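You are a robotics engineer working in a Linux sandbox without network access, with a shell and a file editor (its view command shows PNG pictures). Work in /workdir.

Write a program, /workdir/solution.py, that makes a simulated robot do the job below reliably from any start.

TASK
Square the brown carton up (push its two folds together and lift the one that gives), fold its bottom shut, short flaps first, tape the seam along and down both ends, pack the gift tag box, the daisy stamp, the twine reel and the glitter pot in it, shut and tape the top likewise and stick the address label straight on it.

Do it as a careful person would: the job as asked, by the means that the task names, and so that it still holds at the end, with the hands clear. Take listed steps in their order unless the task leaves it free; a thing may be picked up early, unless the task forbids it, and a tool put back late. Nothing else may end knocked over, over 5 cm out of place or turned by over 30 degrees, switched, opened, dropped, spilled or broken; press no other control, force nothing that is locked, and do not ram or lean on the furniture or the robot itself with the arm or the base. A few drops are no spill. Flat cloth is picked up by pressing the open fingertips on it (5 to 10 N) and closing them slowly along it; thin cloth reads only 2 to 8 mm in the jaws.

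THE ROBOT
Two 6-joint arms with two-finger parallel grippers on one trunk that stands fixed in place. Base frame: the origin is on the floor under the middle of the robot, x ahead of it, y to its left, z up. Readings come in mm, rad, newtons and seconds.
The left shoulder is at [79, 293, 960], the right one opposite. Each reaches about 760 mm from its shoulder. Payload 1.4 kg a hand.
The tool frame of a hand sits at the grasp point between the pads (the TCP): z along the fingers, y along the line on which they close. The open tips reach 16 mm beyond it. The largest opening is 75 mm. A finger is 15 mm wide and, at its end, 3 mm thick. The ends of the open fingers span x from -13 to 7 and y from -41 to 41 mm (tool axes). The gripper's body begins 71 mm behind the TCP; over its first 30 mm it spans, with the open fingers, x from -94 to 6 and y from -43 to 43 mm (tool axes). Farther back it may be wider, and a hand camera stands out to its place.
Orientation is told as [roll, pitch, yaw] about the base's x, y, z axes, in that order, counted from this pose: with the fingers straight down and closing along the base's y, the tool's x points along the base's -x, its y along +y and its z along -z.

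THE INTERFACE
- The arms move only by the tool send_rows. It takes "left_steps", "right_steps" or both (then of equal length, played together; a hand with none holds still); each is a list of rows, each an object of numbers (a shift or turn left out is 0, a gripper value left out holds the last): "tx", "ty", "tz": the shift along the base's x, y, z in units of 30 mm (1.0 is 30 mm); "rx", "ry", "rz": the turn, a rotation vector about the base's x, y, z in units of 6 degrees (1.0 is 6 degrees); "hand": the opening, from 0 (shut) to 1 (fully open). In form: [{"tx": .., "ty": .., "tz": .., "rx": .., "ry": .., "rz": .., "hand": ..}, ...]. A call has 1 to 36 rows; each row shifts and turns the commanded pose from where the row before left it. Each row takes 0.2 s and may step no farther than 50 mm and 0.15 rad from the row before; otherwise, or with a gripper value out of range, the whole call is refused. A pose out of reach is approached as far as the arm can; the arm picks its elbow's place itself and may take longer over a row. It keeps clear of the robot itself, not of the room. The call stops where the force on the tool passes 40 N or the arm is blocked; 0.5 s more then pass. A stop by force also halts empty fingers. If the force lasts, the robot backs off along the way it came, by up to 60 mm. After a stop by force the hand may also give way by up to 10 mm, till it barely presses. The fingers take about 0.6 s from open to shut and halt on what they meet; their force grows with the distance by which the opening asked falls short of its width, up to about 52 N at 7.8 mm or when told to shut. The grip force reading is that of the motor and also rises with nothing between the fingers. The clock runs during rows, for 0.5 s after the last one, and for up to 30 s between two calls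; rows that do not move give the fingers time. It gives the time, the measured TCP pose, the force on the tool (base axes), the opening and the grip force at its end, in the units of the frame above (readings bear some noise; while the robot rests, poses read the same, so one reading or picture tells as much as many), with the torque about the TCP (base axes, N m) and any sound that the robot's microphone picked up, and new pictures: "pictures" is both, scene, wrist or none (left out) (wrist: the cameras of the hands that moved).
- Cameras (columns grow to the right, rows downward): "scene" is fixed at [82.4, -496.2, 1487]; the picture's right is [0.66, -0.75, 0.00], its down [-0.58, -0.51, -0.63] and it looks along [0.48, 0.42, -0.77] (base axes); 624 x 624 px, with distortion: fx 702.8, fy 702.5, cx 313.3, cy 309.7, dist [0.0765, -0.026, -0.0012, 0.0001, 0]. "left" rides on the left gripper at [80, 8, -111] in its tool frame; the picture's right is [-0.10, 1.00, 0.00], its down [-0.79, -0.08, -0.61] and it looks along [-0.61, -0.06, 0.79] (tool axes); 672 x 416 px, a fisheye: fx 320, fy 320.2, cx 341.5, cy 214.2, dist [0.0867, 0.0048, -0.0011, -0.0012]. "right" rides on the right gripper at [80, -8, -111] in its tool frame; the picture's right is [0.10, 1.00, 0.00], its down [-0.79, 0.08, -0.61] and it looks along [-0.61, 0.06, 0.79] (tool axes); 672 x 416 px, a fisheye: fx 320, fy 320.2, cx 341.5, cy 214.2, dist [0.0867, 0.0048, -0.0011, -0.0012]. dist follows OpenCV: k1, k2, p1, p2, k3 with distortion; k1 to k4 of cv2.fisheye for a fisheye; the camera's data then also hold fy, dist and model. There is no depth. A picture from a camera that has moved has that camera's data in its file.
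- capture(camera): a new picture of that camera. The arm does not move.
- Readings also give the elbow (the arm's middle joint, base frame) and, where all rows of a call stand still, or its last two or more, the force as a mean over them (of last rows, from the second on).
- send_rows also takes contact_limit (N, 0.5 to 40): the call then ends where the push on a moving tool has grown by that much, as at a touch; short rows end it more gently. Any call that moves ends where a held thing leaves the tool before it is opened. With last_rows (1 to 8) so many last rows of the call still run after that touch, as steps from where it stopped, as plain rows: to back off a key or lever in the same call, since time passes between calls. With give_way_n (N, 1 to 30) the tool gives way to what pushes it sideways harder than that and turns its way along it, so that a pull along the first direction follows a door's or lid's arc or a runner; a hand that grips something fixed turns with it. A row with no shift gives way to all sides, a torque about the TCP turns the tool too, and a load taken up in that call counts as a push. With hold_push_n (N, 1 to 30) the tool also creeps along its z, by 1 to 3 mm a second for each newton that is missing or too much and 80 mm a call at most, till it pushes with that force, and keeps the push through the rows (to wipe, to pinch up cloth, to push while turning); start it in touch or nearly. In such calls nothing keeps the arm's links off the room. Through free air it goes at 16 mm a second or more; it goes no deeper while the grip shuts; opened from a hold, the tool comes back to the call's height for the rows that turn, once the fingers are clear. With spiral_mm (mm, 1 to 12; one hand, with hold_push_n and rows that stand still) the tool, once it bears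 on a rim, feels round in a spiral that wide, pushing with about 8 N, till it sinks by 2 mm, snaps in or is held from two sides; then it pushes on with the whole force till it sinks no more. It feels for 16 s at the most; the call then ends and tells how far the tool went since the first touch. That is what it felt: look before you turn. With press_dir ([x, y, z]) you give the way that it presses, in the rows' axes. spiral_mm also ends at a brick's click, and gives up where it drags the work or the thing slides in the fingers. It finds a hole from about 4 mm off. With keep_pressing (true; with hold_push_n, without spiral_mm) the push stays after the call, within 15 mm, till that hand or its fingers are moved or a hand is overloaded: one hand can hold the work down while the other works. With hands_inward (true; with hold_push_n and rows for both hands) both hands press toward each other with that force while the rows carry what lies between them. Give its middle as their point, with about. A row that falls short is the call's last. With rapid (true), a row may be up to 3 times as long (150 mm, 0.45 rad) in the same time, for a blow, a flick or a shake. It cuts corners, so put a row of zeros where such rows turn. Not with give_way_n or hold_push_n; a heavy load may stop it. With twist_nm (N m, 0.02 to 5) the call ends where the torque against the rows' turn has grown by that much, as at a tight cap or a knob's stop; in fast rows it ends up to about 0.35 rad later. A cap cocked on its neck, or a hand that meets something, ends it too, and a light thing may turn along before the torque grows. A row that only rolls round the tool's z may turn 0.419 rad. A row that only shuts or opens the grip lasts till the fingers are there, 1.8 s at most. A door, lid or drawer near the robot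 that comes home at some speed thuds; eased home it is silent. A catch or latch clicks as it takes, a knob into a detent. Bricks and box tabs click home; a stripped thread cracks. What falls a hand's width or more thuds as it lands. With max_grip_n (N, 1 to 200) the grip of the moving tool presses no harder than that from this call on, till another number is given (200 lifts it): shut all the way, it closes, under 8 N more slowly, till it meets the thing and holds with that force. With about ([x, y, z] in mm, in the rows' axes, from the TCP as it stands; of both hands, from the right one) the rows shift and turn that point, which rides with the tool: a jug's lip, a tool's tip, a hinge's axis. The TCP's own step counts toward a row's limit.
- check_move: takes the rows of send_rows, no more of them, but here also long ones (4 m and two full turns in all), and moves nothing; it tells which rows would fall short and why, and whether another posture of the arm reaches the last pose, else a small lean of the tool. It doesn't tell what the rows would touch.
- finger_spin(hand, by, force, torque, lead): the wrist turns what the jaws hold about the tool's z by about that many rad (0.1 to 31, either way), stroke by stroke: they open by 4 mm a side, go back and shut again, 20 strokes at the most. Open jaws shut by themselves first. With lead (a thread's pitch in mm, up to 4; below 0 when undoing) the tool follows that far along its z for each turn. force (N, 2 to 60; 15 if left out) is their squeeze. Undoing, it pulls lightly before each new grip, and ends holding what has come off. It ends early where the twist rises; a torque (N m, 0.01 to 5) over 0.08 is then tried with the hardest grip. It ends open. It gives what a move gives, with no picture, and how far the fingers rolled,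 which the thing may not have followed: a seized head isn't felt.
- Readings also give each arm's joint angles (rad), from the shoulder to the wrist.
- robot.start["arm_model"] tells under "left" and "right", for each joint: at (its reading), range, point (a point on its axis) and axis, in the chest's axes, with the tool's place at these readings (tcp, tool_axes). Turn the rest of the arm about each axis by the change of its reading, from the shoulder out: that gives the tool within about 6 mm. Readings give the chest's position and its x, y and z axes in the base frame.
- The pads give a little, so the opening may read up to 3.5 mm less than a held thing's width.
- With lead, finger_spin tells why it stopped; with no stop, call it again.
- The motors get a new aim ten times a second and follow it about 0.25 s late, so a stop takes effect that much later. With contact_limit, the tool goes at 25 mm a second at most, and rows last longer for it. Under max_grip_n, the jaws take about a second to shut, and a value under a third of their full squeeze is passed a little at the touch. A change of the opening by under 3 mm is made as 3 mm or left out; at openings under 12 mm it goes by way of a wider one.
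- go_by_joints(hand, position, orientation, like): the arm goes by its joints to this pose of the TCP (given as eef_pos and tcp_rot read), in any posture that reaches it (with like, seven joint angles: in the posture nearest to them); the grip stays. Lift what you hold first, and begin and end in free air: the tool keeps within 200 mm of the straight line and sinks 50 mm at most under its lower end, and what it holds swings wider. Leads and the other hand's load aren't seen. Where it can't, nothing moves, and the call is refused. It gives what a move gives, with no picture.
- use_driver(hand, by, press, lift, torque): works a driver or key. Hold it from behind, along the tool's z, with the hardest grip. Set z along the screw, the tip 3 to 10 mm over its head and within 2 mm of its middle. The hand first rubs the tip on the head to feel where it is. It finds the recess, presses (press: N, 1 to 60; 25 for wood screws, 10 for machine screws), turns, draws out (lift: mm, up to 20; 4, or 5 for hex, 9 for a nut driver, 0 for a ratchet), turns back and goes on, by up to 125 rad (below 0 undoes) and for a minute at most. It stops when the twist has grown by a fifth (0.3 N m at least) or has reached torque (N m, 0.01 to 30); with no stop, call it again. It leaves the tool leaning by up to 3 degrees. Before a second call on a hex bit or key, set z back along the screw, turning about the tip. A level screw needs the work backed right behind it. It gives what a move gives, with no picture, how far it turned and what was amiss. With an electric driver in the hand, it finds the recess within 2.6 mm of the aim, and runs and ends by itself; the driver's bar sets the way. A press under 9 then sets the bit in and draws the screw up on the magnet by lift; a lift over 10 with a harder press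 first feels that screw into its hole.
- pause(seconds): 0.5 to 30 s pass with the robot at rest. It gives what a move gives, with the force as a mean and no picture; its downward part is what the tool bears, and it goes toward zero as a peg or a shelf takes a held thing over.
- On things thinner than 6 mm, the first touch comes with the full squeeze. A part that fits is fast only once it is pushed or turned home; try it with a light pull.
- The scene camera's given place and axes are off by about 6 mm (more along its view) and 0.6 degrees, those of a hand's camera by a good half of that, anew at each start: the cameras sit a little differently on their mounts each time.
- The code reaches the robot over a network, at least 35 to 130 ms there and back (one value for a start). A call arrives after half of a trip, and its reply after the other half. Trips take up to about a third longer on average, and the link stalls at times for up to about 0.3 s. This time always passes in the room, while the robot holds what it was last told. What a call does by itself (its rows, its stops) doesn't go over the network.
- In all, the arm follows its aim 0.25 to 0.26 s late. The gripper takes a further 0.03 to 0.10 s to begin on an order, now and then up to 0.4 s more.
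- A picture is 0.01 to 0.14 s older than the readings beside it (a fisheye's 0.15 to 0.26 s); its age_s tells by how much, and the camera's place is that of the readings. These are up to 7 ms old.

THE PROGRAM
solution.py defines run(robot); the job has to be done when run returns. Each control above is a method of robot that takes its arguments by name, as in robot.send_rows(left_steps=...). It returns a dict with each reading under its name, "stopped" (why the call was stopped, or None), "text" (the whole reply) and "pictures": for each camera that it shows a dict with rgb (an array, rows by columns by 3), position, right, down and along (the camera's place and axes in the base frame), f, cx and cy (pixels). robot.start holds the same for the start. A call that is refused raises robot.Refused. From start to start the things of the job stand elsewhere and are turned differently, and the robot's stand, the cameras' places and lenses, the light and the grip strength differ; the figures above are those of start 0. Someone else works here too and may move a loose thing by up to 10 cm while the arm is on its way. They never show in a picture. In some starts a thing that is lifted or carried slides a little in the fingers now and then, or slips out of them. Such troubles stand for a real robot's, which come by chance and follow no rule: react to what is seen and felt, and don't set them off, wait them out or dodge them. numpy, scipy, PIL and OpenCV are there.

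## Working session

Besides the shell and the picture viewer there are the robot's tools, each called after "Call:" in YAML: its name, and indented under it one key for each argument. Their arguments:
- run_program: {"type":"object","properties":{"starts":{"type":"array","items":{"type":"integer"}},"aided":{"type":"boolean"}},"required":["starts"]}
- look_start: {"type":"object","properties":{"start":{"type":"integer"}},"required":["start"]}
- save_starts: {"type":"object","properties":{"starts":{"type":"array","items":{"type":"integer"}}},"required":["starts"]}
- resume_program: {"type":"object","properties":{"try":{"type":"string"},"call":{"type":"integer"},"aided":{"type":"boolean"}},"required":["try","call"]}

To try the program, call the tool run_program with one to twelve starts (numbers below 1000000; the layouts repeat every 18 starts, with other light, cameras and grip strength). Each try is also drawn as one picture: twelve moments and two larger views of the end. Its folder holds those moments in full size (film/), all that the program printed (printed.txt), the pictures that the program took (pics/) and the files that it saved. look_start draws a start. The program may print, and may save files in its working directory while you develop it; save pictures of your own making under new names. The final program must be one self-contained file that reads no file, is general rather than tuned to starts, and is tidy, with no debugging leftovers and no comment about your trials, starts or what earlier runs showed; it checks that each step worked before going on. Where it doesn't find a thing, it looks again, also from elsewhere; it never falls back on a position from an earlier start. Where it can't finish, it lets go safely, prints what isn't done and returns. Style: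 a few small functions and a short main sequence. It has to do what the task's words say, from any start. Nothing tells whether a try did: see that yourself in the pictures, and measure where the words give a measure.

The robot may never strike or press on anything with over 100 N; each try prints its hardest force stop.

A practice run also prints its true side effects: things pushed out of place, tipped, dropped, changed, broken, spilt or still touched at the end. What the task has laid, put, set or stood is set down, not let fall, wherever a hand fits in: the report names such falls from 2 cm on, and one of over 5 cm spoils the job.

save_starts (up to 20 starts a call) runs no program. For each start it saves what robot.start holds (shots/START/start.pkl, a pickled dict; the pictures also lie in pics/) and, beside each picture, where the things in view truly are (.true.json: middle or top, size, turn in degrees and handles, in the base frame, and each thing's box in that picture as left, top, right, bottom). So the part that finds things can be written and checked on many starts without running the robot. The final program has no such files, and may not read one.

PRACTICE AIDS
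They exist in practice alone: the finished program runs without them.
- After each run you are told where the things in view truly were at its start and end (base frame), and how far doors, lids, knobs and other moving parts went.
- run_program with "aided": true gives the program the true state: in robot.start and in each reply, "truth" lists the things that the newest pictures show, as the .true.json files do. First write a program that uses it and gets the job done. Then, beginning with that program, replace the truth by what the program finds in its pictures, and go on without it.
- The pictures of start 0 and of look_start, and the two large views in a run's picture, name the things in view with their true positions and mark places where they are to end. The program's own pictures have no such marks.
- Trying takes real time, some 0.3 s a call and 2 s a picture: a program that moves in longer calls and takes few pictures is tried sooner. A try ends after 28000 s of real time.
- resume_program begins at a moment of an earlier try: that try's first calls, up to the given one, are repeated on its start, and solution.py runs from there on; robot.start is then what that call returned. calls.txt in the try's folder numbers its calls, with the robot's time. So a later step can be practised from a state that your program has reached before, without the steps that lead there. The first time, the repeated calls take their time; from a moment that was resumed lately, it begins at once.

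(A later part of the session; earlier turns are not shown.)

```bash
cd /workdir; cat src/d_mat.py src/e_cal.py src/e_find.py
```

```text
# ---------------------------------------------------------------- the cutting mat as a measuring target

MAT = vec(200, 230)
GRID = 20.0
MAT_COLOUR = vec(83, 130, 108)


def hsv(rgb):
    """Hue in degrees, saturation and value from 0 to 1."""
    return cv2.split(cv2.cvtColor(cv2.GaussianBlur(rgb, (3, 3), 0).astype(np.float32) / 255, cv2.COLOR_RGB2HSV))


def green(view):
    h, s, v = hsv(view.rgb)
    return ((h > 115) & (h < 178) & (s > 0.17) & (v > 0.08)).astype(np.float32)


def balance(views):
    """The gains for red, green and blue that give the mat its usual colour in a camera's pictures."""
    return MAT_COLOUR / np.median(np.concatenate([view.rgb[green(view) > 0] for view in views] + [[MAT_COLOUR]]), axis=0)


def grid_marks(view, mat, reach):
    """Where the mat's lines show: points on them, their normals, and the pixels at which they were found."""
    nx, ny = np.round(MAT / GRID - 1, 1)
    xs, ys = GRID * np.arange(-nx, nx + 0.1), GRID * np.arange(-ny, ny + 0.1)
    points = [(x, y + GRID / 2, 0) for x in xs for y in ys[:-1]]
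    normals = [X] * len(points)
    points += [(x + GRID / 2, y, 0) for x in xs[:-1] for y in ys]
    normals += [Y] * (len(points) - len(normals))
    points, normals = np.array(points), np.array(normals)
    across = np.arange(-reach - 3, reach + 3.01, 0.5)
    along = np.cross(Z, normals)[:, None, None] * np.linspace(-6, 6, 9)[:, None]
    patch = apply(mat, points[:, None, None] + normals[:, None, None] * across[:, None, None] + along)
    clear = view.sample(green(view), patch).mean((1, 2)) > 0.97
    light = np.log(view.sample(view.rgb.astype(np.float32).sum(2), patch).mean(2) + 1)
    light = cv2.GaussianBlur(light, (0, 0), 1.2, sigmaY=0.01)
    ridge = light[:, 6:-6] - (light[:, :-12] + light[:, 12:]) / 2
    top = np.clip(ridge.argmax(1), 1, ridge.shape[1] - 2)
    a, b, c = (ridge[np.arange(len(top)), top + k] for k in (-1, 0, 1))
    offset = across[6:-6][top] + 0.25 * (a - c) / np.minimum(a - 2 * b + c, -1e-6)
    found, beside = (view.project(apply(mat, points + normals * (offset[:, None] + k))) for k in (0, GRID))
    good = clear & (b > 0.02) & (b >= a) & (b >= c) & (np.linalg.norm(found - beside, axis=1) > 7)
    return apply(mat, points[good]), normals[good] @ mat[:3, :3].T, found[good]


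def line_errors(view, T, points, normals, pixels):
    """Pixel distances of found marks from the lines on which they belong."""
    at = view.project(points, T)
    tangent = unit(view.project(points + np.cross(Z, normals), T) - at + 1e-9)
    return (pixels - at)[:, 0] * tangent[:, 1] - (pixels - at)[:, 1] * tangent[:, 0]


def lock_on_grid(view, mat, reaches=(7, 4, 3)):
    """Moves the view's camera till the grid fits. Returns the marks that fit."""
    for reach in reaches:
        marks = grid_marks(view, mat, reach)
        if len(marks[0]) < 25:
            return None

        def errors(six):
            return np.r_[line_errors(view, view.T @ nudge(six), *marks), six[:3] / 40, six[3:] * 10]

        fit = least_squares(errors, np.zeros(6), loss="cauchy", f_scale=reach / 6, x_scale=[1, 1, 1, 0.003, 0.003, 0.003])
        view.T = view.T @ nudge(fit.x)
    good = np.abs(fit.fun[:-6]) < 1.0
    return [part[good] for part in marks] if good.sum() >= 25 and good.mean() > 0.7 else None


def find_mat(view):
    """The mat's pose, with x pointing away from the robot. Corrects the view's camera by the grid."""
    xs, ys = np.arange(0, 1100, 2.0), np.arange(-700, 800, 2.0)
    seen = view.rectify(green(view), pose((0, 0, TABLE)), xs, ys) > 0.5
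    seen = cv2.morphologyEx(seen.astype(np.uint8), cv2.MORPH_OPEN, np.ones((3, 3)))
    rows, cols = np.nonzero(seen)
    if len(rows) < 3000:
        return None
    points = np.column_stack([xs[cols], ys[rows]])[::3]
    best = 0, None
    for degrees in np.arange(-70, 70, 0.5):
        R = turn(Z, degrees)[:2, :2]
        score, middle = 0, []
        for values, half in zip((points @ R).T, MAT.astype(int)):
            counts = np.bincount((values + 1500).astype(int), minlength=3000).astype(float)
            rise = np.convolve(counts, np.r_[np.ones(6), -2 * np.ones(6)], "same")
            fall = np.convolve(counts, np.r_[-2 * np.ones(6), np.ones(6)], "same")
            both = rise[:-2 * half] + fall[2 * half:]
            score += both.max()
            middle.append(both.argmax() + half - 1500)
        if score > best[0]:
            best = score, flat_pose(*R @ middle, degrees)
    mat = best[1]
    if not lock_on_grid(view, mat):
        return None
    slip = view.told @ inv(view.T)
    yaw = flat_pose(0, 0, heading(slip), 0)
    moved = np.mean([apply(slip, p) - apply(yaw, p) for p in (mat[:3, 3], view.T[:3, 3])], axis=0)
    back = pose(moved * (1, 1, 0), yaw[:3, :3])
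    view.T = back @ view.T
    return back @ mat


def tan(view):
    h, s, v = hsv(view.rgb)
    return ((h > 15) & (h < 55) & (s > 0.2) & (v > 0.15)).astype(np.float32)


def mat_map(view, mat):
    """The table seen from above, 2 mm a pixel: 1 on the bare mat, -1 off it, 0 where unknown."""
    span = np.arange(-500, 500, 2.0)
    chart = view.rectify(green(view) - tan(view), mat, span, span)
    chart[np.abs(span) > MAT[1]] = -1
    chart[:, np.abs(span) > MAT[0]] = -1
    return chart


def catch_grid(view, mat, doubt):
    """Tries tilts, turns and heights of the camera till the mat's lines fall on one lattice, and shifts that onto the grid."""
    light = np.log(view.rgb.astype(np.float32).sum(2) + 1)
    ridge = cv2.GaussianBlur(light, (0, 0), 0.8) - cv2.GaussianBlur(light, (0, 0), 2.5)
    T = inv(mat) @ view.T
    rows, cols = np.nonzero((ridge > 0.012) & (cv2.erode(green(view), np.ones((11, 11))) > 0))
    if len(rows) < 300:
        return False
    rays = view.rays(np.column_stack([cols, rows])) @ mat[:3, :3]
    rays = rays[-rays[:, 2] > T[2, 3] / 520]
    rays = rays[::len(rays) // 700 + 1].astype(np.float32)
    tilts, best = np.arange(-doubt, doubt + 0.1), (-1,)
    trials = [(turn(Z, yaw), T[2, 3] + lift) for yaw in tilts[::2] for lift in range(-21, 22, 7)]
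    spread = np.float32([R[:2, :2] * height * 2 * np.pi / GRID for R, height in trials])
    for R in (turn(X, a) @ turn(Y, b) for a in tilts for b in tilts):
        d = rays @ R.T.astype(np.float32)
        phase = spread @ (d[:, :2] / -d[:, 2:]).T
        waves = np.cos(phase).sum(2) + 1j * np.sin(phase).sum(2)
        k = np.abs(waves).sum(1).argmax()
        if np.abs(waves[k]).sum() > best[0]:
            best = np.abs(waves[k]).sum(), trials[k][0] @ R, trials[k][1], np.angle(waves[k])
    _, R, height, phase = best
    place = T[:2, 3] + wrap(MAT - phase * GRID / (2 * np.pi) - T[:2, 3], GRID)
    view.T = mat @ pose((*place, height), R @ T[:3, :3])
    return True


def choose_cell(view, mat, chart):
    """Shifts the camera by whole cells to where the mat's outline fits the chart."""
    kind = (green(view) - tan(view))[2::4, 2::4]
    rows, cols = np.nonzero(kind)
    hits = apply(inv(mat), view.at_height(np.column_stack([cols, rows]) * 4 + 2, TABLE))[:, :2]
    shifts = [GRID * vec(i, j) for i in range(-2, 3) for j in range(-2, 3)]
    scores = [ndimage.map_coordinates(chart, ((hits + shift + 500) / 2).T[::-1], order=0) @ kind[rows, cols] for shift in shifts]
    view.T = pose(mat[:3, :2] @ shifts[np.argmax(scores)]) @ view.T


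def lock_hand_view(view, mat, chart):
    """Finds a hand camera's true pose from the mat. Returns the marks that fit, or None."""
    if not catch_grid(view, mat, 8):
        return None
    choose_cell(view, mat, chart)
    marks = lock_on_grid(view, mat, (5, 3, 3))
    return marks if marks and len(marks[0]) > 60 and line_errors(view, view.T, *marks).std() < 0.33 else None


def survey_poses(rig, arm, mount):
    """Hand poses of varied posture from which the camera sees the bare part of the mat."""
    poses = []
    for tilt, swing, roll, height in ((5, 0, 0, 270), (10, 25, 55, 250), (25, -10, 85, 300), (0, -25, 30, 230),
                                      (30, 0, -10, 330), (5, -25, -55, 250), (20, 15, -85, 290), (0, 25, -30, 230)):
        options = []
        for more in range(0, 50, 5):
            for spot in ((60, 0), (60, 100), (60, -100), (0, 0), (0, 130), (0, -130), (-80, 130), (-80, -130)):
                target = apply(rig.mat, (*spot, 0))
                R = turn(Z, arm.bearing(target)) @ turn(Y, -tilt - more) @ turn(X, swing) @ turn(Z, roll) @ DOWN
                look = R @ mount[:3, :3] @ unit(vec(0, -0.3, 1))
                T = pose(target + look * height / max(-look[2], 0.5) * -1 - R @ mount[:3, 3], R)
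                if arm.margin(T) > 0.12 and T[2, 3] > TABLE + 110 and apply(inv(rig.mat), T[:3, 3])[0] < 60 and T[0, 3] > 220:
                    options.append((more + np.hypot(spot[0] - 60, spot[1]) / 8, T))
        if options:
            poses.append(min(options, key=lambda option: option[0])[1])
    return poses


def fit_arm(arm, shots, mat, chart):
    """Fits the arm's errors to its pictures of the mat. Returns how many of them agree with the fit."""
    shots = [(view, reading) for view, reading in shots if lock_hand_view(view, mat, chart)]

    def misses(x):
        offs = [inv(view.T) @ arm.camera(view, reading, x * SPREAD) for view, reading in shots]
        return np.reshape([np.r_[T[:3, 3] / 0.6, rotvec(T[:3, :3]) / 0.002] for T in offs], (-1, 6))

    x = np.zeros(len(SPREAD))
    for loss in ("soft_l1", "linear"):
        x = least_squares(lambda x: np.r_[misses(x).ravel(), x], x, loss=loss, max_nfev=25).x
        note(np.linalg.norm(misses(x), axis=1))
        shots = [shot for shot, miss in zip(shots, misses(x)) if np.linalg.norm(miss) < 7]
    arm.errors = x * SPREAD
    return len(shots)


def calibrate(rig):
    """Measures the scene camera and both arms against the mat."""
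    rig.park(*rig.arms)
    rig.gains = 1
    scene = rig.look()
    rig.gains = balance([scene])
    scene.tint(rig.gains)
    rig.mat = find_mat(scene)
    rig.expect(rig.mat is not None, "the cutting mat was not found")
    rig.scene_camera = scene.T
    chart = mat_map(scene, rig.mat)
    for arm in rig.arms:
        arm.gains = 1
        mount = inv(arm.reading) @ rig.look(arm).told
        shots = []
        for T in survey_poses(rig, arm, mount):
            rig.move({arm: T}, speed=45)
            shots.append((rig.look(arm), arm.reading))
        arm.gains = balance([view for view, _ in shots])
        for view, _ in shots:
            view.tint(arm.gains)
        agree = fit_arm(arm, shots, rig.mat, chart)
        note(arm.side, len(shots), agree, np.degrees(arm.errors[:6]), arm.errors[6:9], arm.errors[12:15])
        rig.expect(agree >= 4, f"the {arm.side} arm could not be measured against the mat")
        rig.park(arm)


# ---------------------------------------------------------------- finding things by their colours and shapes

def box(x0, x1, y0, y1):
    return vec([x0, y0], [x1, y0], [x1, y1], [x0, y1])


def disc(radius, at=(0, 0)):
    return at + radius * turn(Z, np.arange(0, 360, 10))[:, :2, 0]


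def coloured(view, hues=(0, 360), saturations=(0, 1), values=(0, 1), gaps=1):
    """The pixels of a colour, with gaps of so many pixels closed."""
    h, s, v = hsv(view.rgb)
    mask = ((h - hues[0]) % 360 <= hues[1] - hues[0]) & (s >= saturations[0]) & (s <= saturations[1]) & (v >= values[0]) & (v <= values[1])
    return cv2.morphologyEx(np.uint8(mask), cv2.MORPH_CLOSE, cv2.getStructuringElement(cv2.MORPH_ELLIPSE, (int(gaps) | 1,) * 2)) > 0


def layers_of(name, view, scale):
    """A thing as layers from the bottom up, each (the pixels of its colour, bottom, top, outline). Scale is in pixels a mm."""
    if name == "gun":
        blue, orange = coloured(view, (195, 290), (0.1, 1), (0.12, 1)), coloured(view, (12, 45), (0.55, 1), (0.25, 1))
        return [(blue, 14, 14, box(-153, -20, -28, -4)), (orange, -24, 24, disc(54, (37, 12))), (blue, 27, 27, disc(37, (37, 12)))]
    if name == "feeder":
        return [(coloured(view, saturations=(0, 0.5), values=(0, 0.4)), -70, -5, box(-30, 82, -55, 55)), *layers_of("label", view, scale)]
    if name == "label":
        return [(coloured(view, saturations=(0, 0.2), values=(0.55, 1), gaps=12 * scale), 0, 0, box(-57, 57, -38, 38))]
    if name == "tray":
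        return [(tan(view) + green(view) == 0, 6, 6, box(-90, 90, -90, 90))]
    if name == "gift tag box":
        return [(coloured(view, (165, 200), (0.22, 1), (0.12, 1), 16 * scale), 0, 28, box(-35, 35, -22.5, 22.5))]
    if name == "daisy stamp":
        return [(coloured(view, (15, 55), (0.2, 0.7), (0.36, 1)), 4, 25, box(-25, 25, -18, 18)), (coloured(view, (-60, 90), values=(0, 0.38)), 25, 25, disc(12))]
    if name == "twine reel":
        return [(coloured(view, (-25, 14), (0.45, 1), (0.1, 1)), 2, 32, disc(20)), (coloured(view, saturations=(0, 0.2), values=(0.4, 1), gaps=10 * scale), 33, 34, disc(22))]
    return [(coloured(view, (30, 60), (0.62, 1), (0.2, 1)), 0, 23, disc(19)), (coloured(view, (0, 360), (0, 0.25), (0, 0.4), 7 * scale), 23, 34, disc(20))]


def match(view, name, guess, reach, angles, step, rim=8):
    """The pose near a guess in which a thing fits a picture best, and how well: 1 is perfect."""
    eye = apply(inv(guess), view.T[:3, 3])
    layers = layers_of(name, view, view.focal[0] / np.linalg.norm(eye))[::-1]
    level = layers[0][2]
    slices = [[eye[:2] + (outline @ turn(Z, angle)[:2, :2].T - eye[:2]) * ((eye[2] - level) / (eye[2] - np.linspace(bottom, top, 12)))[:, None, None]
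               for _, bottom, top, outline in layers] for angle in angles]
    size = int((max(np.abs(part).max() for parts in slices for part in parts) + rim) / step) + 1
    span = step * np.arange(-size - int(reach / step), size + int(reach / step) + 1)
    charts = [view.rectify((2 * mask.astype(np.float32) - 1) * view.clear, guess @ pose(level * Z), span, span) for mask, *_ in layers]
    ring, scores = cv2.getStructuringElement(cv2.MORPH_ELLIPSE, (2 * int(rim / step) + 1,) * 2), []
    for parts in slices:
        drawn, stamps = np.zeros((2 * size + 1,) * 2, np.uint8), []
        for part in parts:
            above = drawn.copy()
            for polygon in part:
                cv2.fillPoly(drawn, [np.int32(16 * (polygon / step + size))], 1, shift=4)
            shape = np.float32(drawn - above)
            inner, outer = shape - 0.7 * cv2.erode(shape, ring), cv2.dilate(shape, ring) - shape
            stamps.append((inner / (inner.sum() + 1) - outer / (outer.sum() + 1)) * np.sqrt(inner.sum()))
        scores.append(sum(cv2.matchTemplate(chart, stamp, cv2.TM_CCORR) for chart, stamp in zip(charts, stamps)) / np.abs(stamps).sum())
    scores = np.array(scores)
    top = np.unravel_index(scores.argmax(), scores.shape)
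    nearby = tuple(slice(max(i - 3, 0), i + 4) for i in top)
    k, row, column = np.array(ndimage.center_of_mass(np.maximum(scores[nearby] - scores[top] + 0.02, 0))) + [part.start for part in nearby]
    return guess @ flat_pose(span[size] + step * column, span[size] + step * row, np.interp(k, range(len(angles)), angles), 0), scores[top]


def spot(view, name, guess, reach=150):
    """Searches a picture for a thing, first widely and then finely."""
    widest = {"twine reel": 0, "glitter pot": 0, "gift tag box": 90, "daisy stamp": 90}.get(name, 40)
    place, _ = match(view, name, guess, reach, np.arange(-widest, widest + 1, 5), 2)
    return match(view, "label" if name == "feeder" else name, place, 8, np.arange(-6, 7) if widest else [0], 0.8)


def find_leaflet(view, mat):
    """The frame of the leaning leaflet, at its lower edge."""
    xs, ys = np.arange(90, 300, 2.0), np.arange(-120, 160, 5.0)
    white = view.rectify(coloured(view, saturations=(0, 0.22), values=(0.4, 1)).astype(np.float32), mat, xs, ys)
    edge = xs[np.argmax(cv2.blur(white, (5, 1)) > 0.7, axis=1)] - 3
    slope, place = stats.siegelslopes(edge, ys)
    return mat @ flat_pose(place, 0, -np.degrees(np.arctan(slope)), 0) @ pose(-10 * X, turn(Y, 42))


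def find(rig, name, arm=None, reach=150):
    """Looks for a thing near where it was thought to be, with the scene camera or a hand's. Tells whether it was seen."""
    if rig.robot is None:
        return True
    view = rig.look(arm)
    place, score = spot(view, name, rig.places[name], reach)
    noted(rig, name, view, place, score)
    if score > 0.4:
        rig.places[name] = place
    return score > 0.4


def reach_for(rig, arm, name, way_to, opening):
    """Brings the open hand over a thing, looks from there and follows it if it has been moved. Returns the way down to it."""
    rig.grip({arm: opening})
    for _ in range(4):
        place = rig.places[name]
        way = way_to(place)
        rig.travel(arm, way[0], within=2)
        rig.expect(find(rig, name, arm, 110) or find(rig, name), f"the {name} is not to be seen")
        if within(place, rig.places[name], 10, 8):
            return rig.places[name] @ inv(place) @ way
    raise Trouble(f"the {name} does not stay in one place")


def set_free(rig, arm, opening):
    """Opens the hand on a thing that it has set down, notes its place and draws back."""
    name, place = arm.load, arm.goal @ inv(arm.grip)
    arm.unload()
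    rig.go({arm: [arm.goal]})
    rig.grip({arm: opening}, max_grip_n=200)
    rig.move({arm: pose(50 * Z) @ arm.goal}, speed=15, within=6)
    rig.places[name] = flat_pose(*place[:2, 3], heading(place), TABLE + (29 if name == "gun" else 2))


def put_back(rig, arm):
    """Sets the thing in a hand down where it was taken."""
    rig.travel(arm, pose(30 * Z) @ arm.taken_at, speed=25)
    rig.move({arm: arm.taken_at}, speed=6)
    set_free(rig, arm, min(arm.width / 75 + 0.35, 1))
```

```bash
cd /workdir; cat src/f_a_model.py src/f_b_see.py
```

```text
# ---------------------------------------------------------------- the carton

HALF = vec(78.5, 108.5, 51)
BOARD, FLAP, SLOT, TOP = 3.5, 76.0, 6.0, 53.0
PANELS = list(itertools.product(("short", "long"), (1, -1)))


class Carton:
    """The opened carton. Its frame sits in the middle: x across the seam, y along it, z to the end that is worked on."""

    def __init__(self, T, shear=0.0, folds=None):
        self.T, self.shear = T, shear
        self.folds = folds or {(kind, side, end): 0.0 for kind, side in PANELS for end in (1, -1)}

    def moved(self, T=None, shear=None):
        return Carton(self.T if T is None else T, self.shear if shear is None else shear, dict(self.folds))

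    def wall(self, kind, side):
        """A wall's frame: x along it, y out of its outer face, z to the end that is worked on."""
        slant = turn(Z, self.shear)
        if kind == "short":
            return self.T @ pose(side * (HALF[1] - BOARD / 2) * Y, slant @ turn(Z, 90 - 90 * side))
        return self.T @ pose(slant @ X * side * (HALF[0] - BOARD / 2), turn(Z, -90 * side))

    def flap(self, kind, side, angle=None, end=1):
        """A flap's frame: x along its crease, y out of its outer face, z to its free edge."""
        crease = pose((HALF[2] - 4 * (kind == "short")) * Z, turn(X, self.folds[kind, side, end] if angle is None else angle))
        return self.wall(kind, side) @ pose(R=turn(Y, 90 - 90 * end)) @ crease

    def blocks(self, but=()):
        parts = []
        for kind, side in PANELS:
            wall = vec(HALF[0], BOARD / 2, HALF[2] - 4) if kind == "short" else vec(HALF[1], BOARD / 2, HALF[2])
            parts.append(block(self.wall(kind, side), -wall, wall))
            parts += [block(self.flap(kind, side, end=end), (SLOT - wall[0], -BOARD / 2, 0), (wall[0] - SLOT, BOARD / 2, FLAP))
                      for end in (1, -1) if (kind, side, end) not in but]
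        return parts


def lying(front, shear):
    """The carton on its side, given the place of the wall that lies on the mat."""
    return Carton(front @ pose(BOARD / 2 * Z, turn(Y, -90)) @ pose(turn(Z, shear) @ X * (HALF[0] - BOARD / 2)), shear)


def underside(carton):
    """The place of the wall on which a lying carton rests."""
    return carton.T @ inv(lying(np.eye(4), carton.shear).T)


# ---------------------------------------------------------------- seeing the carton

def hidden(eye, points, blocks):
    """Whether the line from the eye to each point passes through a block."""
    found = np.zeros(len(points), bool)
    for T, half in blocks:
        start = apply(T, eye)
        ends = (np.stack([-half, half])[:, None] - start) / (apply(T, points) - start + 1e-9)
        found |= ends.min(0).max(1) < np.minimum(ends.max(0).min(1), 1)
    return found


def outline(view, blocks):
    """Points on the visible rims of blocks: each one's block, its place in that block, the way out of it, and whether only the room lies beyond."""
    eye, marks = view.T[:3, 3], []
    for k, (T, half) in enumerate(blocks):
        for axis, signs in itertools.product(np.nonzero(half > 10)[0], ((1, 1), (1, -1), (-1, 1), (-1, -1))):
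            corner = np.insert(signs, axis, 0)
            if (corner * apply(T, eye) > half).sum() == 1:
                for local in corner * half + np.arange(4 - half[axis], half[axis] - 3, 7)[:, None] * np.eye(3)[axis]:
                    out = unit(np.cross(T[axis, :3], apply(inv(T), local) - eye))
                    marks.append((k, local, out * np.sign(out @ (corner @ T[:3, :3]))))
    owners, places, outs = map(np.array, zip(*marks))
    points = on_blocks(blocks, owners, places)
    seen = ~hidden(eye, points + 0.3 * outs + 3 * unit(eye - points), blocks)
    return owners[seen], places[seen], outs[seen], ~hidden(eye, 2 * (points + 2.5 * outs) - eye, blocks)[seen]


def on_blocks(blocks, owners, places):
    frames = inv(np.array([T for T, _ in blocks], float))[owners]
    return np.einsum("nij,nj->ni", frames[:, :3, :3], places) + frames[:, :3, 3]


def varied(carton, x):
    """The carton shifted by x[0:2], turned by x[2], sheared by x[3] and with its upper flaps bent by x[4:8]."""
    middle = carton.T[:3, 3]
    slant = (turn(Z, carton.shear + x[3]) - turn(Z, carton.shear)) @ X * (HALF[0] - BOARD / 2)
    other = carton.moved(pose(middle + (*x[:2], 0), turn(Z, x[2])) @ pose(-middle) @ carton.T @ pose(slant), carton.shear + x[3])
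    for (kind, side), more in zip(PANELS, x[4:]):
        other.folds[kind, side, 1] += more
    return other


def search_carton(view, carton, reach, turns, shears):
    """The carton at that place nearby where its outline parts brown from the rest best."""
    kind = cv2.blur((2 * tan(view) - 1) * view.clear, (3, 3))
    shifts = vec(*itertools.product(np.arange(-reach, reach + 1, 6), np.arange(-reach, reach + 1, 6), [0]))
    options = []
    for turned, shear in itertools.product(turns, shears):
        blocks = varied(carton, (0, 0, turned, shear - carton.shear)).blocks()
        owners, places, outs, outer = outline(view, blocks)
        points, outs = on_blocks(blocks, owners, places)[outer][::2] + shifts[:, None], outs[outer][::2]
        scores = (view.sample(kind, points - 5 * outs) - view.sample(kind, points + 5 * outs)).mean(1) - np.linalg.norm(shifts, axis=1) / 1000
        options.append((scores.max() - abs(turned) / 300, (*shifts[scores.argmax(), :2], turned, shear - carton.shear)))
    return varied(carton, max(options)[1])


def find_edges(view, tones, carton, reach):
    """For the points of the outline that no arm hides: their blocks, places, ways out, the strongest edge near each, its weight, and which are outer ones."""
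    blocks = carton.blocks()
    owners, places, outs, outer = outline(view, blocks)
    points, across = on_blocks(blocks, owners, places), np.arange(-reach - 1.5, reach + 1.6, 0.5)
    along = unit(np.cross(outs, points - view.T[:3, 3]))[:, None, None] * vec(-3, -1, 1, 3)[:, None]
    patch = points[:, None, None] + outs[:, None, None] * across[:, None, None] + along
    colours = view.sample(tones, patch).mean(2)
    steps = np.linalg.norm(colours[:, 6:] - colours[:, :-6], axis=2)
    top = (steps * (1 - 0.5 * (across[3:-3] / reach) ** 2)).argmax(1)
    weights = np.clip(steps[np.arange(len(top)), top] / 0.3, 0, 1) * (top > 0) * (top < steps.shape[1] - 1)
    seen = view.sample(view.clear, patch).min((1, 2)) > 0.5
    return [part[seen] for part in (owners, places, outs, points + across[3:-3][top, None] * outs, weights, outer)]


def tones_of(view):
    """Brightness and two colour differences, in which an edge counts the same in light and in shade."""
    r, g, b = np.log(cv2.split(cv2.GaussianBlur(view.rgb.astype(np.float32), (0, 0), 0.7) + 12))
    return np.dstack([0.2 * (r + g + b), r - g, (r + g) / 2 - b])


def fit_carton(view, carton):
    """Fits the carton to the edges in a picture. Returns it, and how much of its outline was found and how much was missed."""
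    x, tones = np.zeros(8), tones_of(view)
    spread = vec(20, 20, 10, 4, *[6 if carton.folds[kind, side, 1] < 70 else 0.01 for kind, side in PANELS])
    for reach in (9, 7, 5, 3, 3):
        owners, places, outs, found, weights, outer = find_edges(view, tones, varied(carton, x), reach)

        def misses(x):
            return np.r_[weights * (0.6 + 0.4 * outer) * ((on_blocks(varied(carton, x).blocks(), owners, places) - found) * outs).sum(1), 2 * x / spread]

        fit = least_squares(misses, x, lambda x: np.column_stack([misses(x + 0.2 * e) for e in np.eye(8)]) / 0.2 - misses(x)[:, None] / 0.2,
                            loss="soft_l1", f_scale=0.7, x_scale=spread, max_nfev=6)
        x = fit.x
    good = (np.abs(fit.fun[:-8]) < 1.5 * weights) & (weights > 0.25)
    return varied(carton, x), good[outer].sum(), (~good)[outer].sum()


def flap_angle(view, carton, kind, side):
    """The angle of an upper flap at which the carton's edges show best."""
    tones, options = tones_of(view), []
    for angle in range(-12, 112, 3):
        trial = carton.moved()
        trial.folds[kind, side, 1] = angle
        options.append(((find_edges(view, tones, trial, 2.5)[4] - 0.3).sum() - abs(angle - carton.folds[kind, side, 1]) / 15, angle))
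    return max(options)[1]


def sight_carton(view, carton, shears=None):
    """The carton as a picture shows it, sought first where it was and then all around. None, if it does not show well."""
    for reach, turns in ((18, (-6, 0, 6)), (114, range(-36, 37, 6))):
        fitted, found, missed = fit_carton(view, search_carton(view, carton, reach, turns, shears or [carton.shear]))
        note("  fit", reach, found, missed)
        if found > 50 + 2.5 * missed:
            return fitted
    return None


def locate(rig, flaps=(), shears=None):
    """Measures where the carton is, and how these flaps stand. If an arm is in the way, the free hands go aside first."""
    if rig.robot is None:
        return
    for aside in (False, True):
        rig.rest(*[arm for arm in rig.arms if aside and arm.taken_at is None])
        view = rig.look()
        seen = sight_carton(view, rig.carton, shears)
        if seen and (aside or view.sample(view.clear, apply(seen.T, HALF * vec(*itertools.product((-1, 0, 1), repeat=3)))[None]).mean() > 0.6 + 0.2 * bool(flaps)):
            break
    rig.expect(seen, "the carton is not to be seen as it should stand")
    for kind, side in flaps:
        seen.folds[kind, side, 1] = flap_angle(view, seen, kind, side)
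    located(rig, view, seen)
    vars(rig.carton).update(vars(seen))


def glance(rig):
    """Measures the carton without moving an arm, if enough of it shows."""
    view = rig.robot and rig.look()
    seen = view and sight_carton(view, rig.carton)
    if seen:
        located(rig, view, seen)
        vars(rig.carton).update(vars(seen))


def approach(rig, plans, within_mm=2):
    """Takes hands to the first poses of their plans, and makes sure that the carton has not been moved meanwhile."""
    for arm, plan in plans.items():
        rig.travel(arm, plan[0], within=within_mm)
    seen = rig.robot and sight_carton(rig.look(), rig.carton)
    note("approach", seen and gap(seen.T, rig.carton.T))
    rig.expect(not seen or within(seen.T, rig.carton.T, 12, 6), "the carton was moved")
```

```bash
cd /workdir; cat src/f_c_fold.py
```

```text
# ---------------------------------------------------------------- working the carton

def drag_flat(rig, goal):
    """Presses open fingertips on the flat carton and draws it to a place."""
    carton = rig.carton
    yaws, leans = vec(*itertools.product(range(0, 360, 15), range(0, 51, 10))).T
    fronts = slide(underside(carton), goal, (0, 0, 0.25, 0.5, 0.75, 1, 1))
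    paths = fronts @ touch(vec([0, -75, 60], *[[0, -75, 7]] * 5, [0, -75, 60]), Z, (turn(Z, yaws) @ turn(Y, leans) @ DOWN)[:, None])[0]
    arm, plan = rig.either({arm: best(arm, paths, rig.fixtures(), 1, leans / 10 + weakness(arm, paths[:, 1], 12)) for arm in rig.arms})
    rig.grip({arm: 1})
    approach(rig, {arm: plan})
    rig.move({arm: plan[1]}, speed=10)
    rig.work({arm: [(T, -12 * Z) for T in plan[1:-1]]}, most=5)
    arm.accept()
    rig.move({arm: pose(50 * Z) @ arm.goal}, speed=15)
    carton.T = lying(goal, carton.shear).T


def open_up(rig):
    """Pushes the two folds of the flat carton together and raises the one that gives."""
    (left, right), front = rig.arms, underside(rig.carton)
    angles = vec(2, 2, 2, 2, 4, 12, 24, 35, 48, 62, 78, 97, 70, 45, 25)
    pushes = vec(0, 0, 4, 12, 24, 25, 22, 12, 6, 3, 2, 2, 0, 0, 0)
    late = np.interp(np.maximum.accumulate(angles), (47, 97), (0, 1))
    fronts = front @ pose(-60 * late[:, None] * Y)
    folds = (fronts @ pose((0, -105, BOARD), turn(X, -angles)) @ pose(-153.5 * Y))[:, :3, 3]
    tips = folds - np.r_[16, 14, np.full(11, 8), 20, 35][:, None] * front[:3, 1] + np.r_[45, np.interp(angles[1:], (2, 60), (-6, -10))][:, None] * Z
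    stops = (fronts @ pose(vec([0, 118, 55], [0, 115, 5], *[[0, 109, 1 + 14 * (share > 0)] for share in late[2:]])))[:, :3, 3]
    leans, yaws, more = vec(*itertools.product(range(-20, 61, 5), range(-30, 31, 10), (0, 15))).T[..., None]
    paths = tip_at(tips, front[:3, :3] @ turn(Y, -leans - more * late) @ facing((0, -0.17, -1), Y) @ turn(Z, yaws))
    plans = {right: rig.choose(right, paths, [], 0, (np.abs(leans) + np.abs(yaws) + more)[:, 0] / 5)}
    axes, offs = near(front[:3, :3] @ facing((0.4, -0.45, -1), -X), 65)
    paths = tip_at(stops, turn(front[:3, 0], -18 * late) @ axes[:, None])
    plans[left] = rig.choose(left, paths, lying(fronts, angles - 90).blocks(), 0, offs / 3)
    note("strength", *[arm.strength(arm.joints(plans[arm][4])[0], front[:3, 1]).round() for arm in rig.arms])
    rig.grip({left: 0, right: 0})
    approach(rig, plans, None)
    rig.move({arm: plans[arm][1] for arm in rig.arms}, speed=15, within=1.5)
    forces = {right: pushes[:, None] * (front[:3, :3] @ turn(X, -angles / 3) @ Y),
              left: -(0.9 * pushes[:, None] + 1) * front[:3, 1] - 7 * (late[:, None] == 0) * Z}
    rig.go({left: [(plans[left][2], forces[left][2])]}, speed=5)
    for part, speed in ((slice(2, 5), 4), (slice(5, 8), 4), (slice(8, 9), 4), (slice(9, 12), 6), (slice(12, None), 15)):
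        rig.go({arm: list(zip(plans[arm][part], forces[arm][part])) for arm in rig.arms}, speed)
        brief(rig, "open", left.force, right.force)
    rig.move({arm: pose(40 * Z - 25 * arm.sign * front[:3, 1]) @ plans[arm][-1] for arm in rig.arms})
    rig.carton = lying(fronts[-1], -50)


def stand_up(rig, goal):
    """Takes the lying carton by its upper flap and rolls it upright over its far lower edge."""
    carton = rig.carton
    edge = pose((inv(carton.T) @ carton.flap("long", -1, end=-1) @ pose(FLAP * Z * (carton.folds["long", -1, -1] < 45)))[:3, 3])
    tilts = vec(0, 0, 0, 12, 25, 38, 48, 58, 68, 79, 90, 90)
    start = carton.T @ edge @ pose(R=turn(Y, 90))
    stages = carton.moved(slide(start, goal @ edge, np.minimum(tilts / 75, 1)) @ pose(R=turn(Y, tilts - 90)) @ inv(edge))
    paths, costs = [], []
    for first, last, along, yaw, roll in itertools.product((-15, -25, -35, -45), (-10, 0, 10), (-40, 0, 40), range(-50, 51, 10), (0, 180)):
        flaps = stages.flap("long", 1, first + (last - first) * tilts / 90)
        flaps[:3] = pose(vec([-45, 0, 8], [-10, 0, -0.5 * abs(first)], [0, 0, 0]) @ start[:3, :3].T) @ flaps[:3]
        flaps[-1] = flaps[-1] @ pose((0, 0, 65))
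        paths.append(flaps @ pose((along, 0, 42), turn(Y, yaw) @ turn(X, 180) @ turn(Z, roll)))
        costs.append((abs(first) + abs(last) + abs(along) / 2 + abs(yaw) / 2) / 12)
    blocks, openings = rig.fixtures(*stages.blocks(but=[("long", 1, 1)])), np.r_[0.8, 0.8, np.zeros(8), 0.6, 0.6]
    arm, plan = rig.either({arm: best(arm, np.array(paths), blocks, openings, np.array(costs)) for arm in rig.arms})
    rig.rest(rig.other(arm))
    pinch(rig, {arm: plan}, 0.8, 3)
    rig.go({arm: [*plan[3:7], *[(T, -1.5 * Z) for T in plan[7:-1]], plan[-2]]}, speed=12)
    carton.T = goal
    release(rig, {arm: plan[-1]}, 0.6)


def pinches(rig, arm, stages, kind, side):
    """A plan to take an upright flap from above, to keep hold of it through the carton's stages, and to let go."""
    paths, costs = [], []
    middle = 0 if kind == "short" else side * arm.sign * 55
    bends = (0, -7, -14) if np.any(np.greater(stages.shear, 20)) else (0,)
    for bend, height, along, yaw, roll in itertools.product(bends, (52, 62), (-30, -15, 0, 15, 30), range(-60, 61, 10), (0, 180)):
        grips = stages.flap(kind, side, bend * np.clip(stages.shear / 40, 0, 1)) @ pose((middle + along, 0, height), turn(Y, yaw) @ turn(X, 180) @ turn(Z, roll))
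        grips[[0, -1]] = lifted(grips[[0, -1]])
        paths.append(grips)
        costs.append((abs(along) + abs(yaw) / 2 - 2 * bend + height) / 12)
    openings = np.r_[0.5, 0.5, np.zeros(len(grips) - 4), 0.5, 0.5]
    return best(arm, np.array(paths), rig.fixtures(*stages.blocks(but=[(kind, side, 1)])), openings, np.array(costs))


def pinch(rig, plans, opening=0.5, steps=2):
    """Takes hold of flaps as the first poses of each hand's plan tell."""
    rig.grip({arm: opening for arm in plans})
    approach(rig, plans)
    rig.go({arm: plan[1:steps] for arm, plan in plans.items()}, speed=10)
    rig.grip({arm: 0 for arm in plans}, rows=5)
    note("pinched", [arm.width for arm in plans])
    rig.expect(all(1 < arm.width < 8 for arm in plans), "the fingers missed the flap")
    for arm in plans:
        arm.taken_at = arm.goal


def release(rig, goals, opening=0.5):
    """Ends all pushing, opens the hands and takes them to these poses."""
    rig.go({arm: [arm.goal] for arm in goals})
    for arm in goals:
        arm.unload()
    rig.grip({arm: opening for arm in goals})
    rig.move(goals, speed=15, within=6)


def square(rig, spot, over=57):
    """Takes both short flaps, bends the carton past square so that it stays square, and sets it on the spot."""
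    carton = rig.carton
    shears = np.r_[[carton.shear] * 2, np.linspace(carton.shear, over, 7), over / 2, 0, 0, 0]
    places = slide(carton.T @ pose(R=turn(Z, carton.shear / 2)), spot, np.r_[0, 0, 0, 0.4, 0.8, np.ones(8)]) @ pose(R=turn(Z, -shears / 2))
    places[:, 2, 3] += np.r_[0, 0, np.full(9, 10), -3, -3]
    plans = {arm: rig.adopt(arm, *pinches(rig, arm, carton.moved(places, shears), "short", -arm.sign)) for arm in rig.arms}
    pinch(rig, plans)
    rig.go({arm: plan[2:9] for arm, plan in plans.items()}, speed=12)
    rig.go({arm: plan[9:-1] for arm, plan in plans.items()}, speed=12)
    carton.T, carton.shear = spot, 0.0
    release(rig, {arm: plan[-1] for arm, plan in plans.items()})


def hold(rig, arms, flaps, spot):
    """The one of these hands that does it best pinches one of these flaps. Returns it, and its way to draw the carton to the spot."""
    stages = rig.carton.moved(slide(rig.carton.T, spot, (0, 0, 0.25, 0.5, 0.75, 1, 1)))
    arm, plan = rig.either({arm: max([pinches(rig, arm, stages, *flap) for flap in flaps], key=lambda plan: plan[0]) for arm in arms})
    rig.rest(rig.other(arm))
    pinch(rig, {arm: plan})
    return arm, plan


def shift(rig, spot):
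    """Draws the carton to a spot by one of its upright flaps."""
    if not within(rig.carton.T, spot, 12, 4):
        arm, plan = hold(rig, rig.arms, [flap for flap in PANELS if rig.carton.folds[(*flap, 1)] < 20], spot)
        rig.go({arm: plan[2:-1]}, speed=12)
        rig.work({arm: [(plan[-2], np.zeros(3))]}, most=2)
        rig.carton.T = spot
        release(rig, {arm: plan[-1]})


def sweep(rig, arm, kind, side, angles, things, radius=58):
    """The best way for shut fingers to come to a flap, to sweep it through these angles and to draw back."""
    frames, options = rig.carton.flap(kind, side, angles), []
    stages = rig.carton.moved()
    stages.folds[kind, side, 1] = angles + 2
    for along in (0, -20, 20) if kind == "short" else (0,):
        points = (frames @ pose(vec([along, 20, radius + 15], *[[along, 2, radius]] * (len(angles) - 2), [along, 22, radius])))[:, :3, 3]
        poses, slopes = touch(points, frames[:, :3, 1], DOWNWARD[:, None])
        rises = -DOWNWARD[..., 2] @ frames[:, :3, 2].T
        poses[..., :3, 3] += (np.maximum(-slopes, 0) * (FLAP - radius) / np.maximum(rises, 0.3))[..., None] * frames[:, :3, 1]
        costs = abs(along) / 100 + 12 * np.maximum(np.interp(angles, (40, 80), (0.25, 0.1)) - slopes, 0)
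        options.append(smoothest(arm, poses, rig.fixtures(*stages.blocks(), *things), 0, costs))
        if options[-1][1] > 2:
            break
    return rig.adopt(arm, *max(options, key=lambda option: option[0]))


def fold_short(rig, side):
    """Sweeps a short flap down into the carton and lets its crease set, while the other hand holds the carton."""
    carton, arm, other = rig.carton, rig.arms[side < 0], rig.arms[side > 0]
    _, holding = hold(rig, [other], [("short", -side)] if carton.folds["short", -side, 1] < 20 else [("long", 1), ("long", -1)], carton.T)
    angles = np.r_[0, np.linspace(0, 150, 10), 112, 90]
    plan = sweep(rig, arm, "short", side, angles, arm_blocks(other))
    rig.grip({arm: 0})
    rig.travel(arm, plan[0], within=2)
    pushes = -carton.flap("short", side, angles)[:, :3, 1] * np.interp(angles, (0, 15, 90), (0, 3.5, 4.5))[:, None]
    backing = 2 * carton.wall("short", side)[:3, 1] - pushes * (1, 1, 0) - 11 * Z
    rig.work({arm: list(zip(plan, pushes))[1:-2], other: [(other.goal, push) for push in backing[1:-2]]})
    rig.wait(5)
    snap(rig, "folded")
    rig.go({arm: plan[-2:], other: [other.goal] * 2}, speed=12)
    carton.folds["short", side, 1] = 88
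    rig.rest(arm)
    release(rig, {other: holding[-1]})


def bend_long(rig, side):
    """Pinches a long flap, bends it part of the way down and lets its crease set."""
    carton, first = rig.carton, rig.carton.folds["long", side, 1]
    angles, folded = vec(first, first, 20, 40, 56, 32, 32), carton.moved()
    folded.folds["long", side, 1] = angles
    places = [(end * 92, end * yaw) for end in (1, -1) for yaw in range(0, 91, 10)] + list(itertools.product(range(-60, 61, 30), range(-40, 41, 10)))
    grips = np.array([pose((along, 0, 61), turn(Y, yaw) @ turn(X, 180) @ turn(Z, roll)) for along, yaw in places for roll in (0, 180)])
    paths = carton.flap("long", side, angles) @ grips[:, None] @ pose(-np.r_[45, np.zeros(5), 45][:, None] * Z)
    blocks = rig.fixtures(*folded.blocks(but=[("long", side, 1)]))
    arm, plan = rig.either({arm: best(arm, paths, blocks, np.r_[0.45, 0.45, 0, 0, 0, 0.35, 0.35]) for arm in rig.arms})
    rig.rest(rig.other(arm))
    pinch(rig, {arm: plan}, 0.45)
    arm.point = apply(inv(plan[1]) @ carton.flap("long", side), (0, 0, 0))
    rig.go({arm: [(T, -6 * Z) for T in plan[1:5]]}, speed=12)
    rig.wait(6)
    snap(rig, "bent")
    rig.go({arm: [(plan[5], -4 * Z)]}, speed=12)
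    carton.folds["long", side, 1] = 32
    release(rig, {arm: plan[-1]}, 0.35)


def press_long(rig):
    """Presses both long flaps down together, a hand on each, so that the carton stays where it is, and lets their creases set."""
    carton, paths = rig.carton, {}
    rig.grip({arm: 0 for arm in rig.arms})
    for arm in rig.arms:
        first = carton.folds["long", -arm.sign, 1]
        angles = np.r_[first - 4, np.linspace(first - 2, 90, 5), 70, 52]
        plan = sweep(rig, arm, "long", -arm.sign, angles, [block(carton.T, (0, -400, TOP + 15), (400 * arm.sign, 400, 600))])
        approach(rig, {arm: plan})
        paths[arm] = list(zip(plan, -carton.flap("long", -arm.sign, angles)[:, :3, 1] * (0.6, 0.6, 1) * vec(0, 0, 3, 6, 8, 10, 0, 0)[:, None]))
    rig.work({arm: path[1:-2] for arm, path in paths.items()}, most=3)
    rig.wait(6)
    snap(rig, "pressed")
    rig.go({arm: path[-2:] for arm, path in paths.items()}, speed=12)
    carton.folds["long", 1, 1] = carton.folds["long", -1, 1] = 52
    rig.rest(*rig.arms)


def press_top(rig, arm, places, press, things):
    """Presses shut fingertips on the taped top, at one of the places (x, y, cost) where they are clear of these things."""
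    axes = ORIENTATIONS[touch(Z, Z, ORIENTATIONS)[1] > 0.3]
    points = places[:, None, None] * (1, 1, 0) + (TOP + vec(35, 0))[:, None] * Z
    paths = touch(apply(rig.carton.T, points), Z, axes[:, None])[0].reshape(-1, 2, 4, 4)
    plan = rig.choose(arm, paths, things + rig.carton.blocks(), 0, np.repeat(places[:, 2], len(axes)) + weakness(arm, paths[:, -1], press))
    rig.grip({arm: 0})
    rig.travel(arm, plan[0], within=2)
    rig.go({arm: [plan[1], (plan[1], -press * Z)]}, speed=10)


def lift_off(rig, arm):
    rig.go({arm: [arm.goal, pose(45 * Z) @ arm.goal]}, speed=15)
    rig.rest(arm)


def tip_over(rig, spot):
    """Takes the carton between two fingertips and tips it on to its right side. The right hand lets it down and slips out."""
    (left, right), carton = rig.arms, rig.carton
    tilts = vec(0, 0, 0, 0, 10, 20, 30, 40, 50, 60, 70, 76, 82, 87, 90, 90)
    levels = slide(carton.T, spot, np.minimum(tilts / 60, 1))
    frames = levels @ pose(R=turn(Y, -tilts))
    frames[:, 2, 3] = TABLE + (HALF[2] + FLAP) * np.cos(np.radians(tilts)) + HALF[0] * np.sin(np.radians(tilts))
    stages, normals = carton.moved(frames), frames[:, :3, 0]
    outs, squeezes = HALF[0] + np.r_[30, 6, np.zeros(13), 30], np.r_[0, 0, 0, np.full(7, 6), 5, 4, 4, 4, 4, 0]
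    points = frames[:, :3, 3] + 18 * frames[:, :3, 2]
    tips = points - (outs + 3)[:, None] * normals
    tips[-5:] = (frames[-5:] @ pose((-HALF[0], 0, TOP)))[:, :3, 3] + vec(32, 30, 12, -15, -40)[:, None] * spot[:3, 0]
    tips[-5:, 2] = TABLE + vec(24, 7, 6, 6, 15)
    paths, costs = [], []
    for first, least, yaw, side in itertools.product((10, 20, 30), (8, 13, 18), range(-50, 51, 10), (1, -1)):
        dips = np.interp(tilts, (20, 60, 70, 76, 82), (first, least, least, 22, 32))
        paths.append(tip_at(tips, levels[:, :3, :3] @ turn(Z, yaw) @ turn(Y, dips) @ facing(X, side * Y)))
        costs.append(abs(yaw) / 15 + first / 20 + least / 2)
    plans = {right: rig.choose(right, np.array(paths), carton.moved(np.concatenate([frames[:9], pose(999 * Z) @ frames[9:]])).blocks(), 0, np.array(costs))}
    poses, slopes = touch(points + outs[:, None] * normals, normals, DOWNWARD[:, None])
    plans[left] = rig.adopt(left, *smoothest(left, poses, rig.fixtures(*stages.blocks()), 0, 10 * np.maximum(0.2 - slopes, 0), 3))
    rig.grip({left: 0, right: 0})
    approach(rig, plans)
    rig.move({arm: plan[1] for arm, plan in plans.items()}, speed=12, within=2)
    forces = {left: -squeezes[:, None] * normals, right: (squeezes * np.interp(tilts, (70, 82), (1, 0)))[:, None] * normals}
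    for k in range(2, len(tilts)):
        rig.go({arm: [(plan[k], forces[arm][k])] for arm, plan in plans.items()}, speed=10)
        brief(rig, tilts[k], *[arm.lag()[0] for arm in rig.arms])
    carton.T = frames[-1] @ pose(R=turn(X, 180))
    carton.folds = {(kind, side, -end): angle for (kind, side, end), angle in carton.folds.items()}
    rig.rest(right, left)
```

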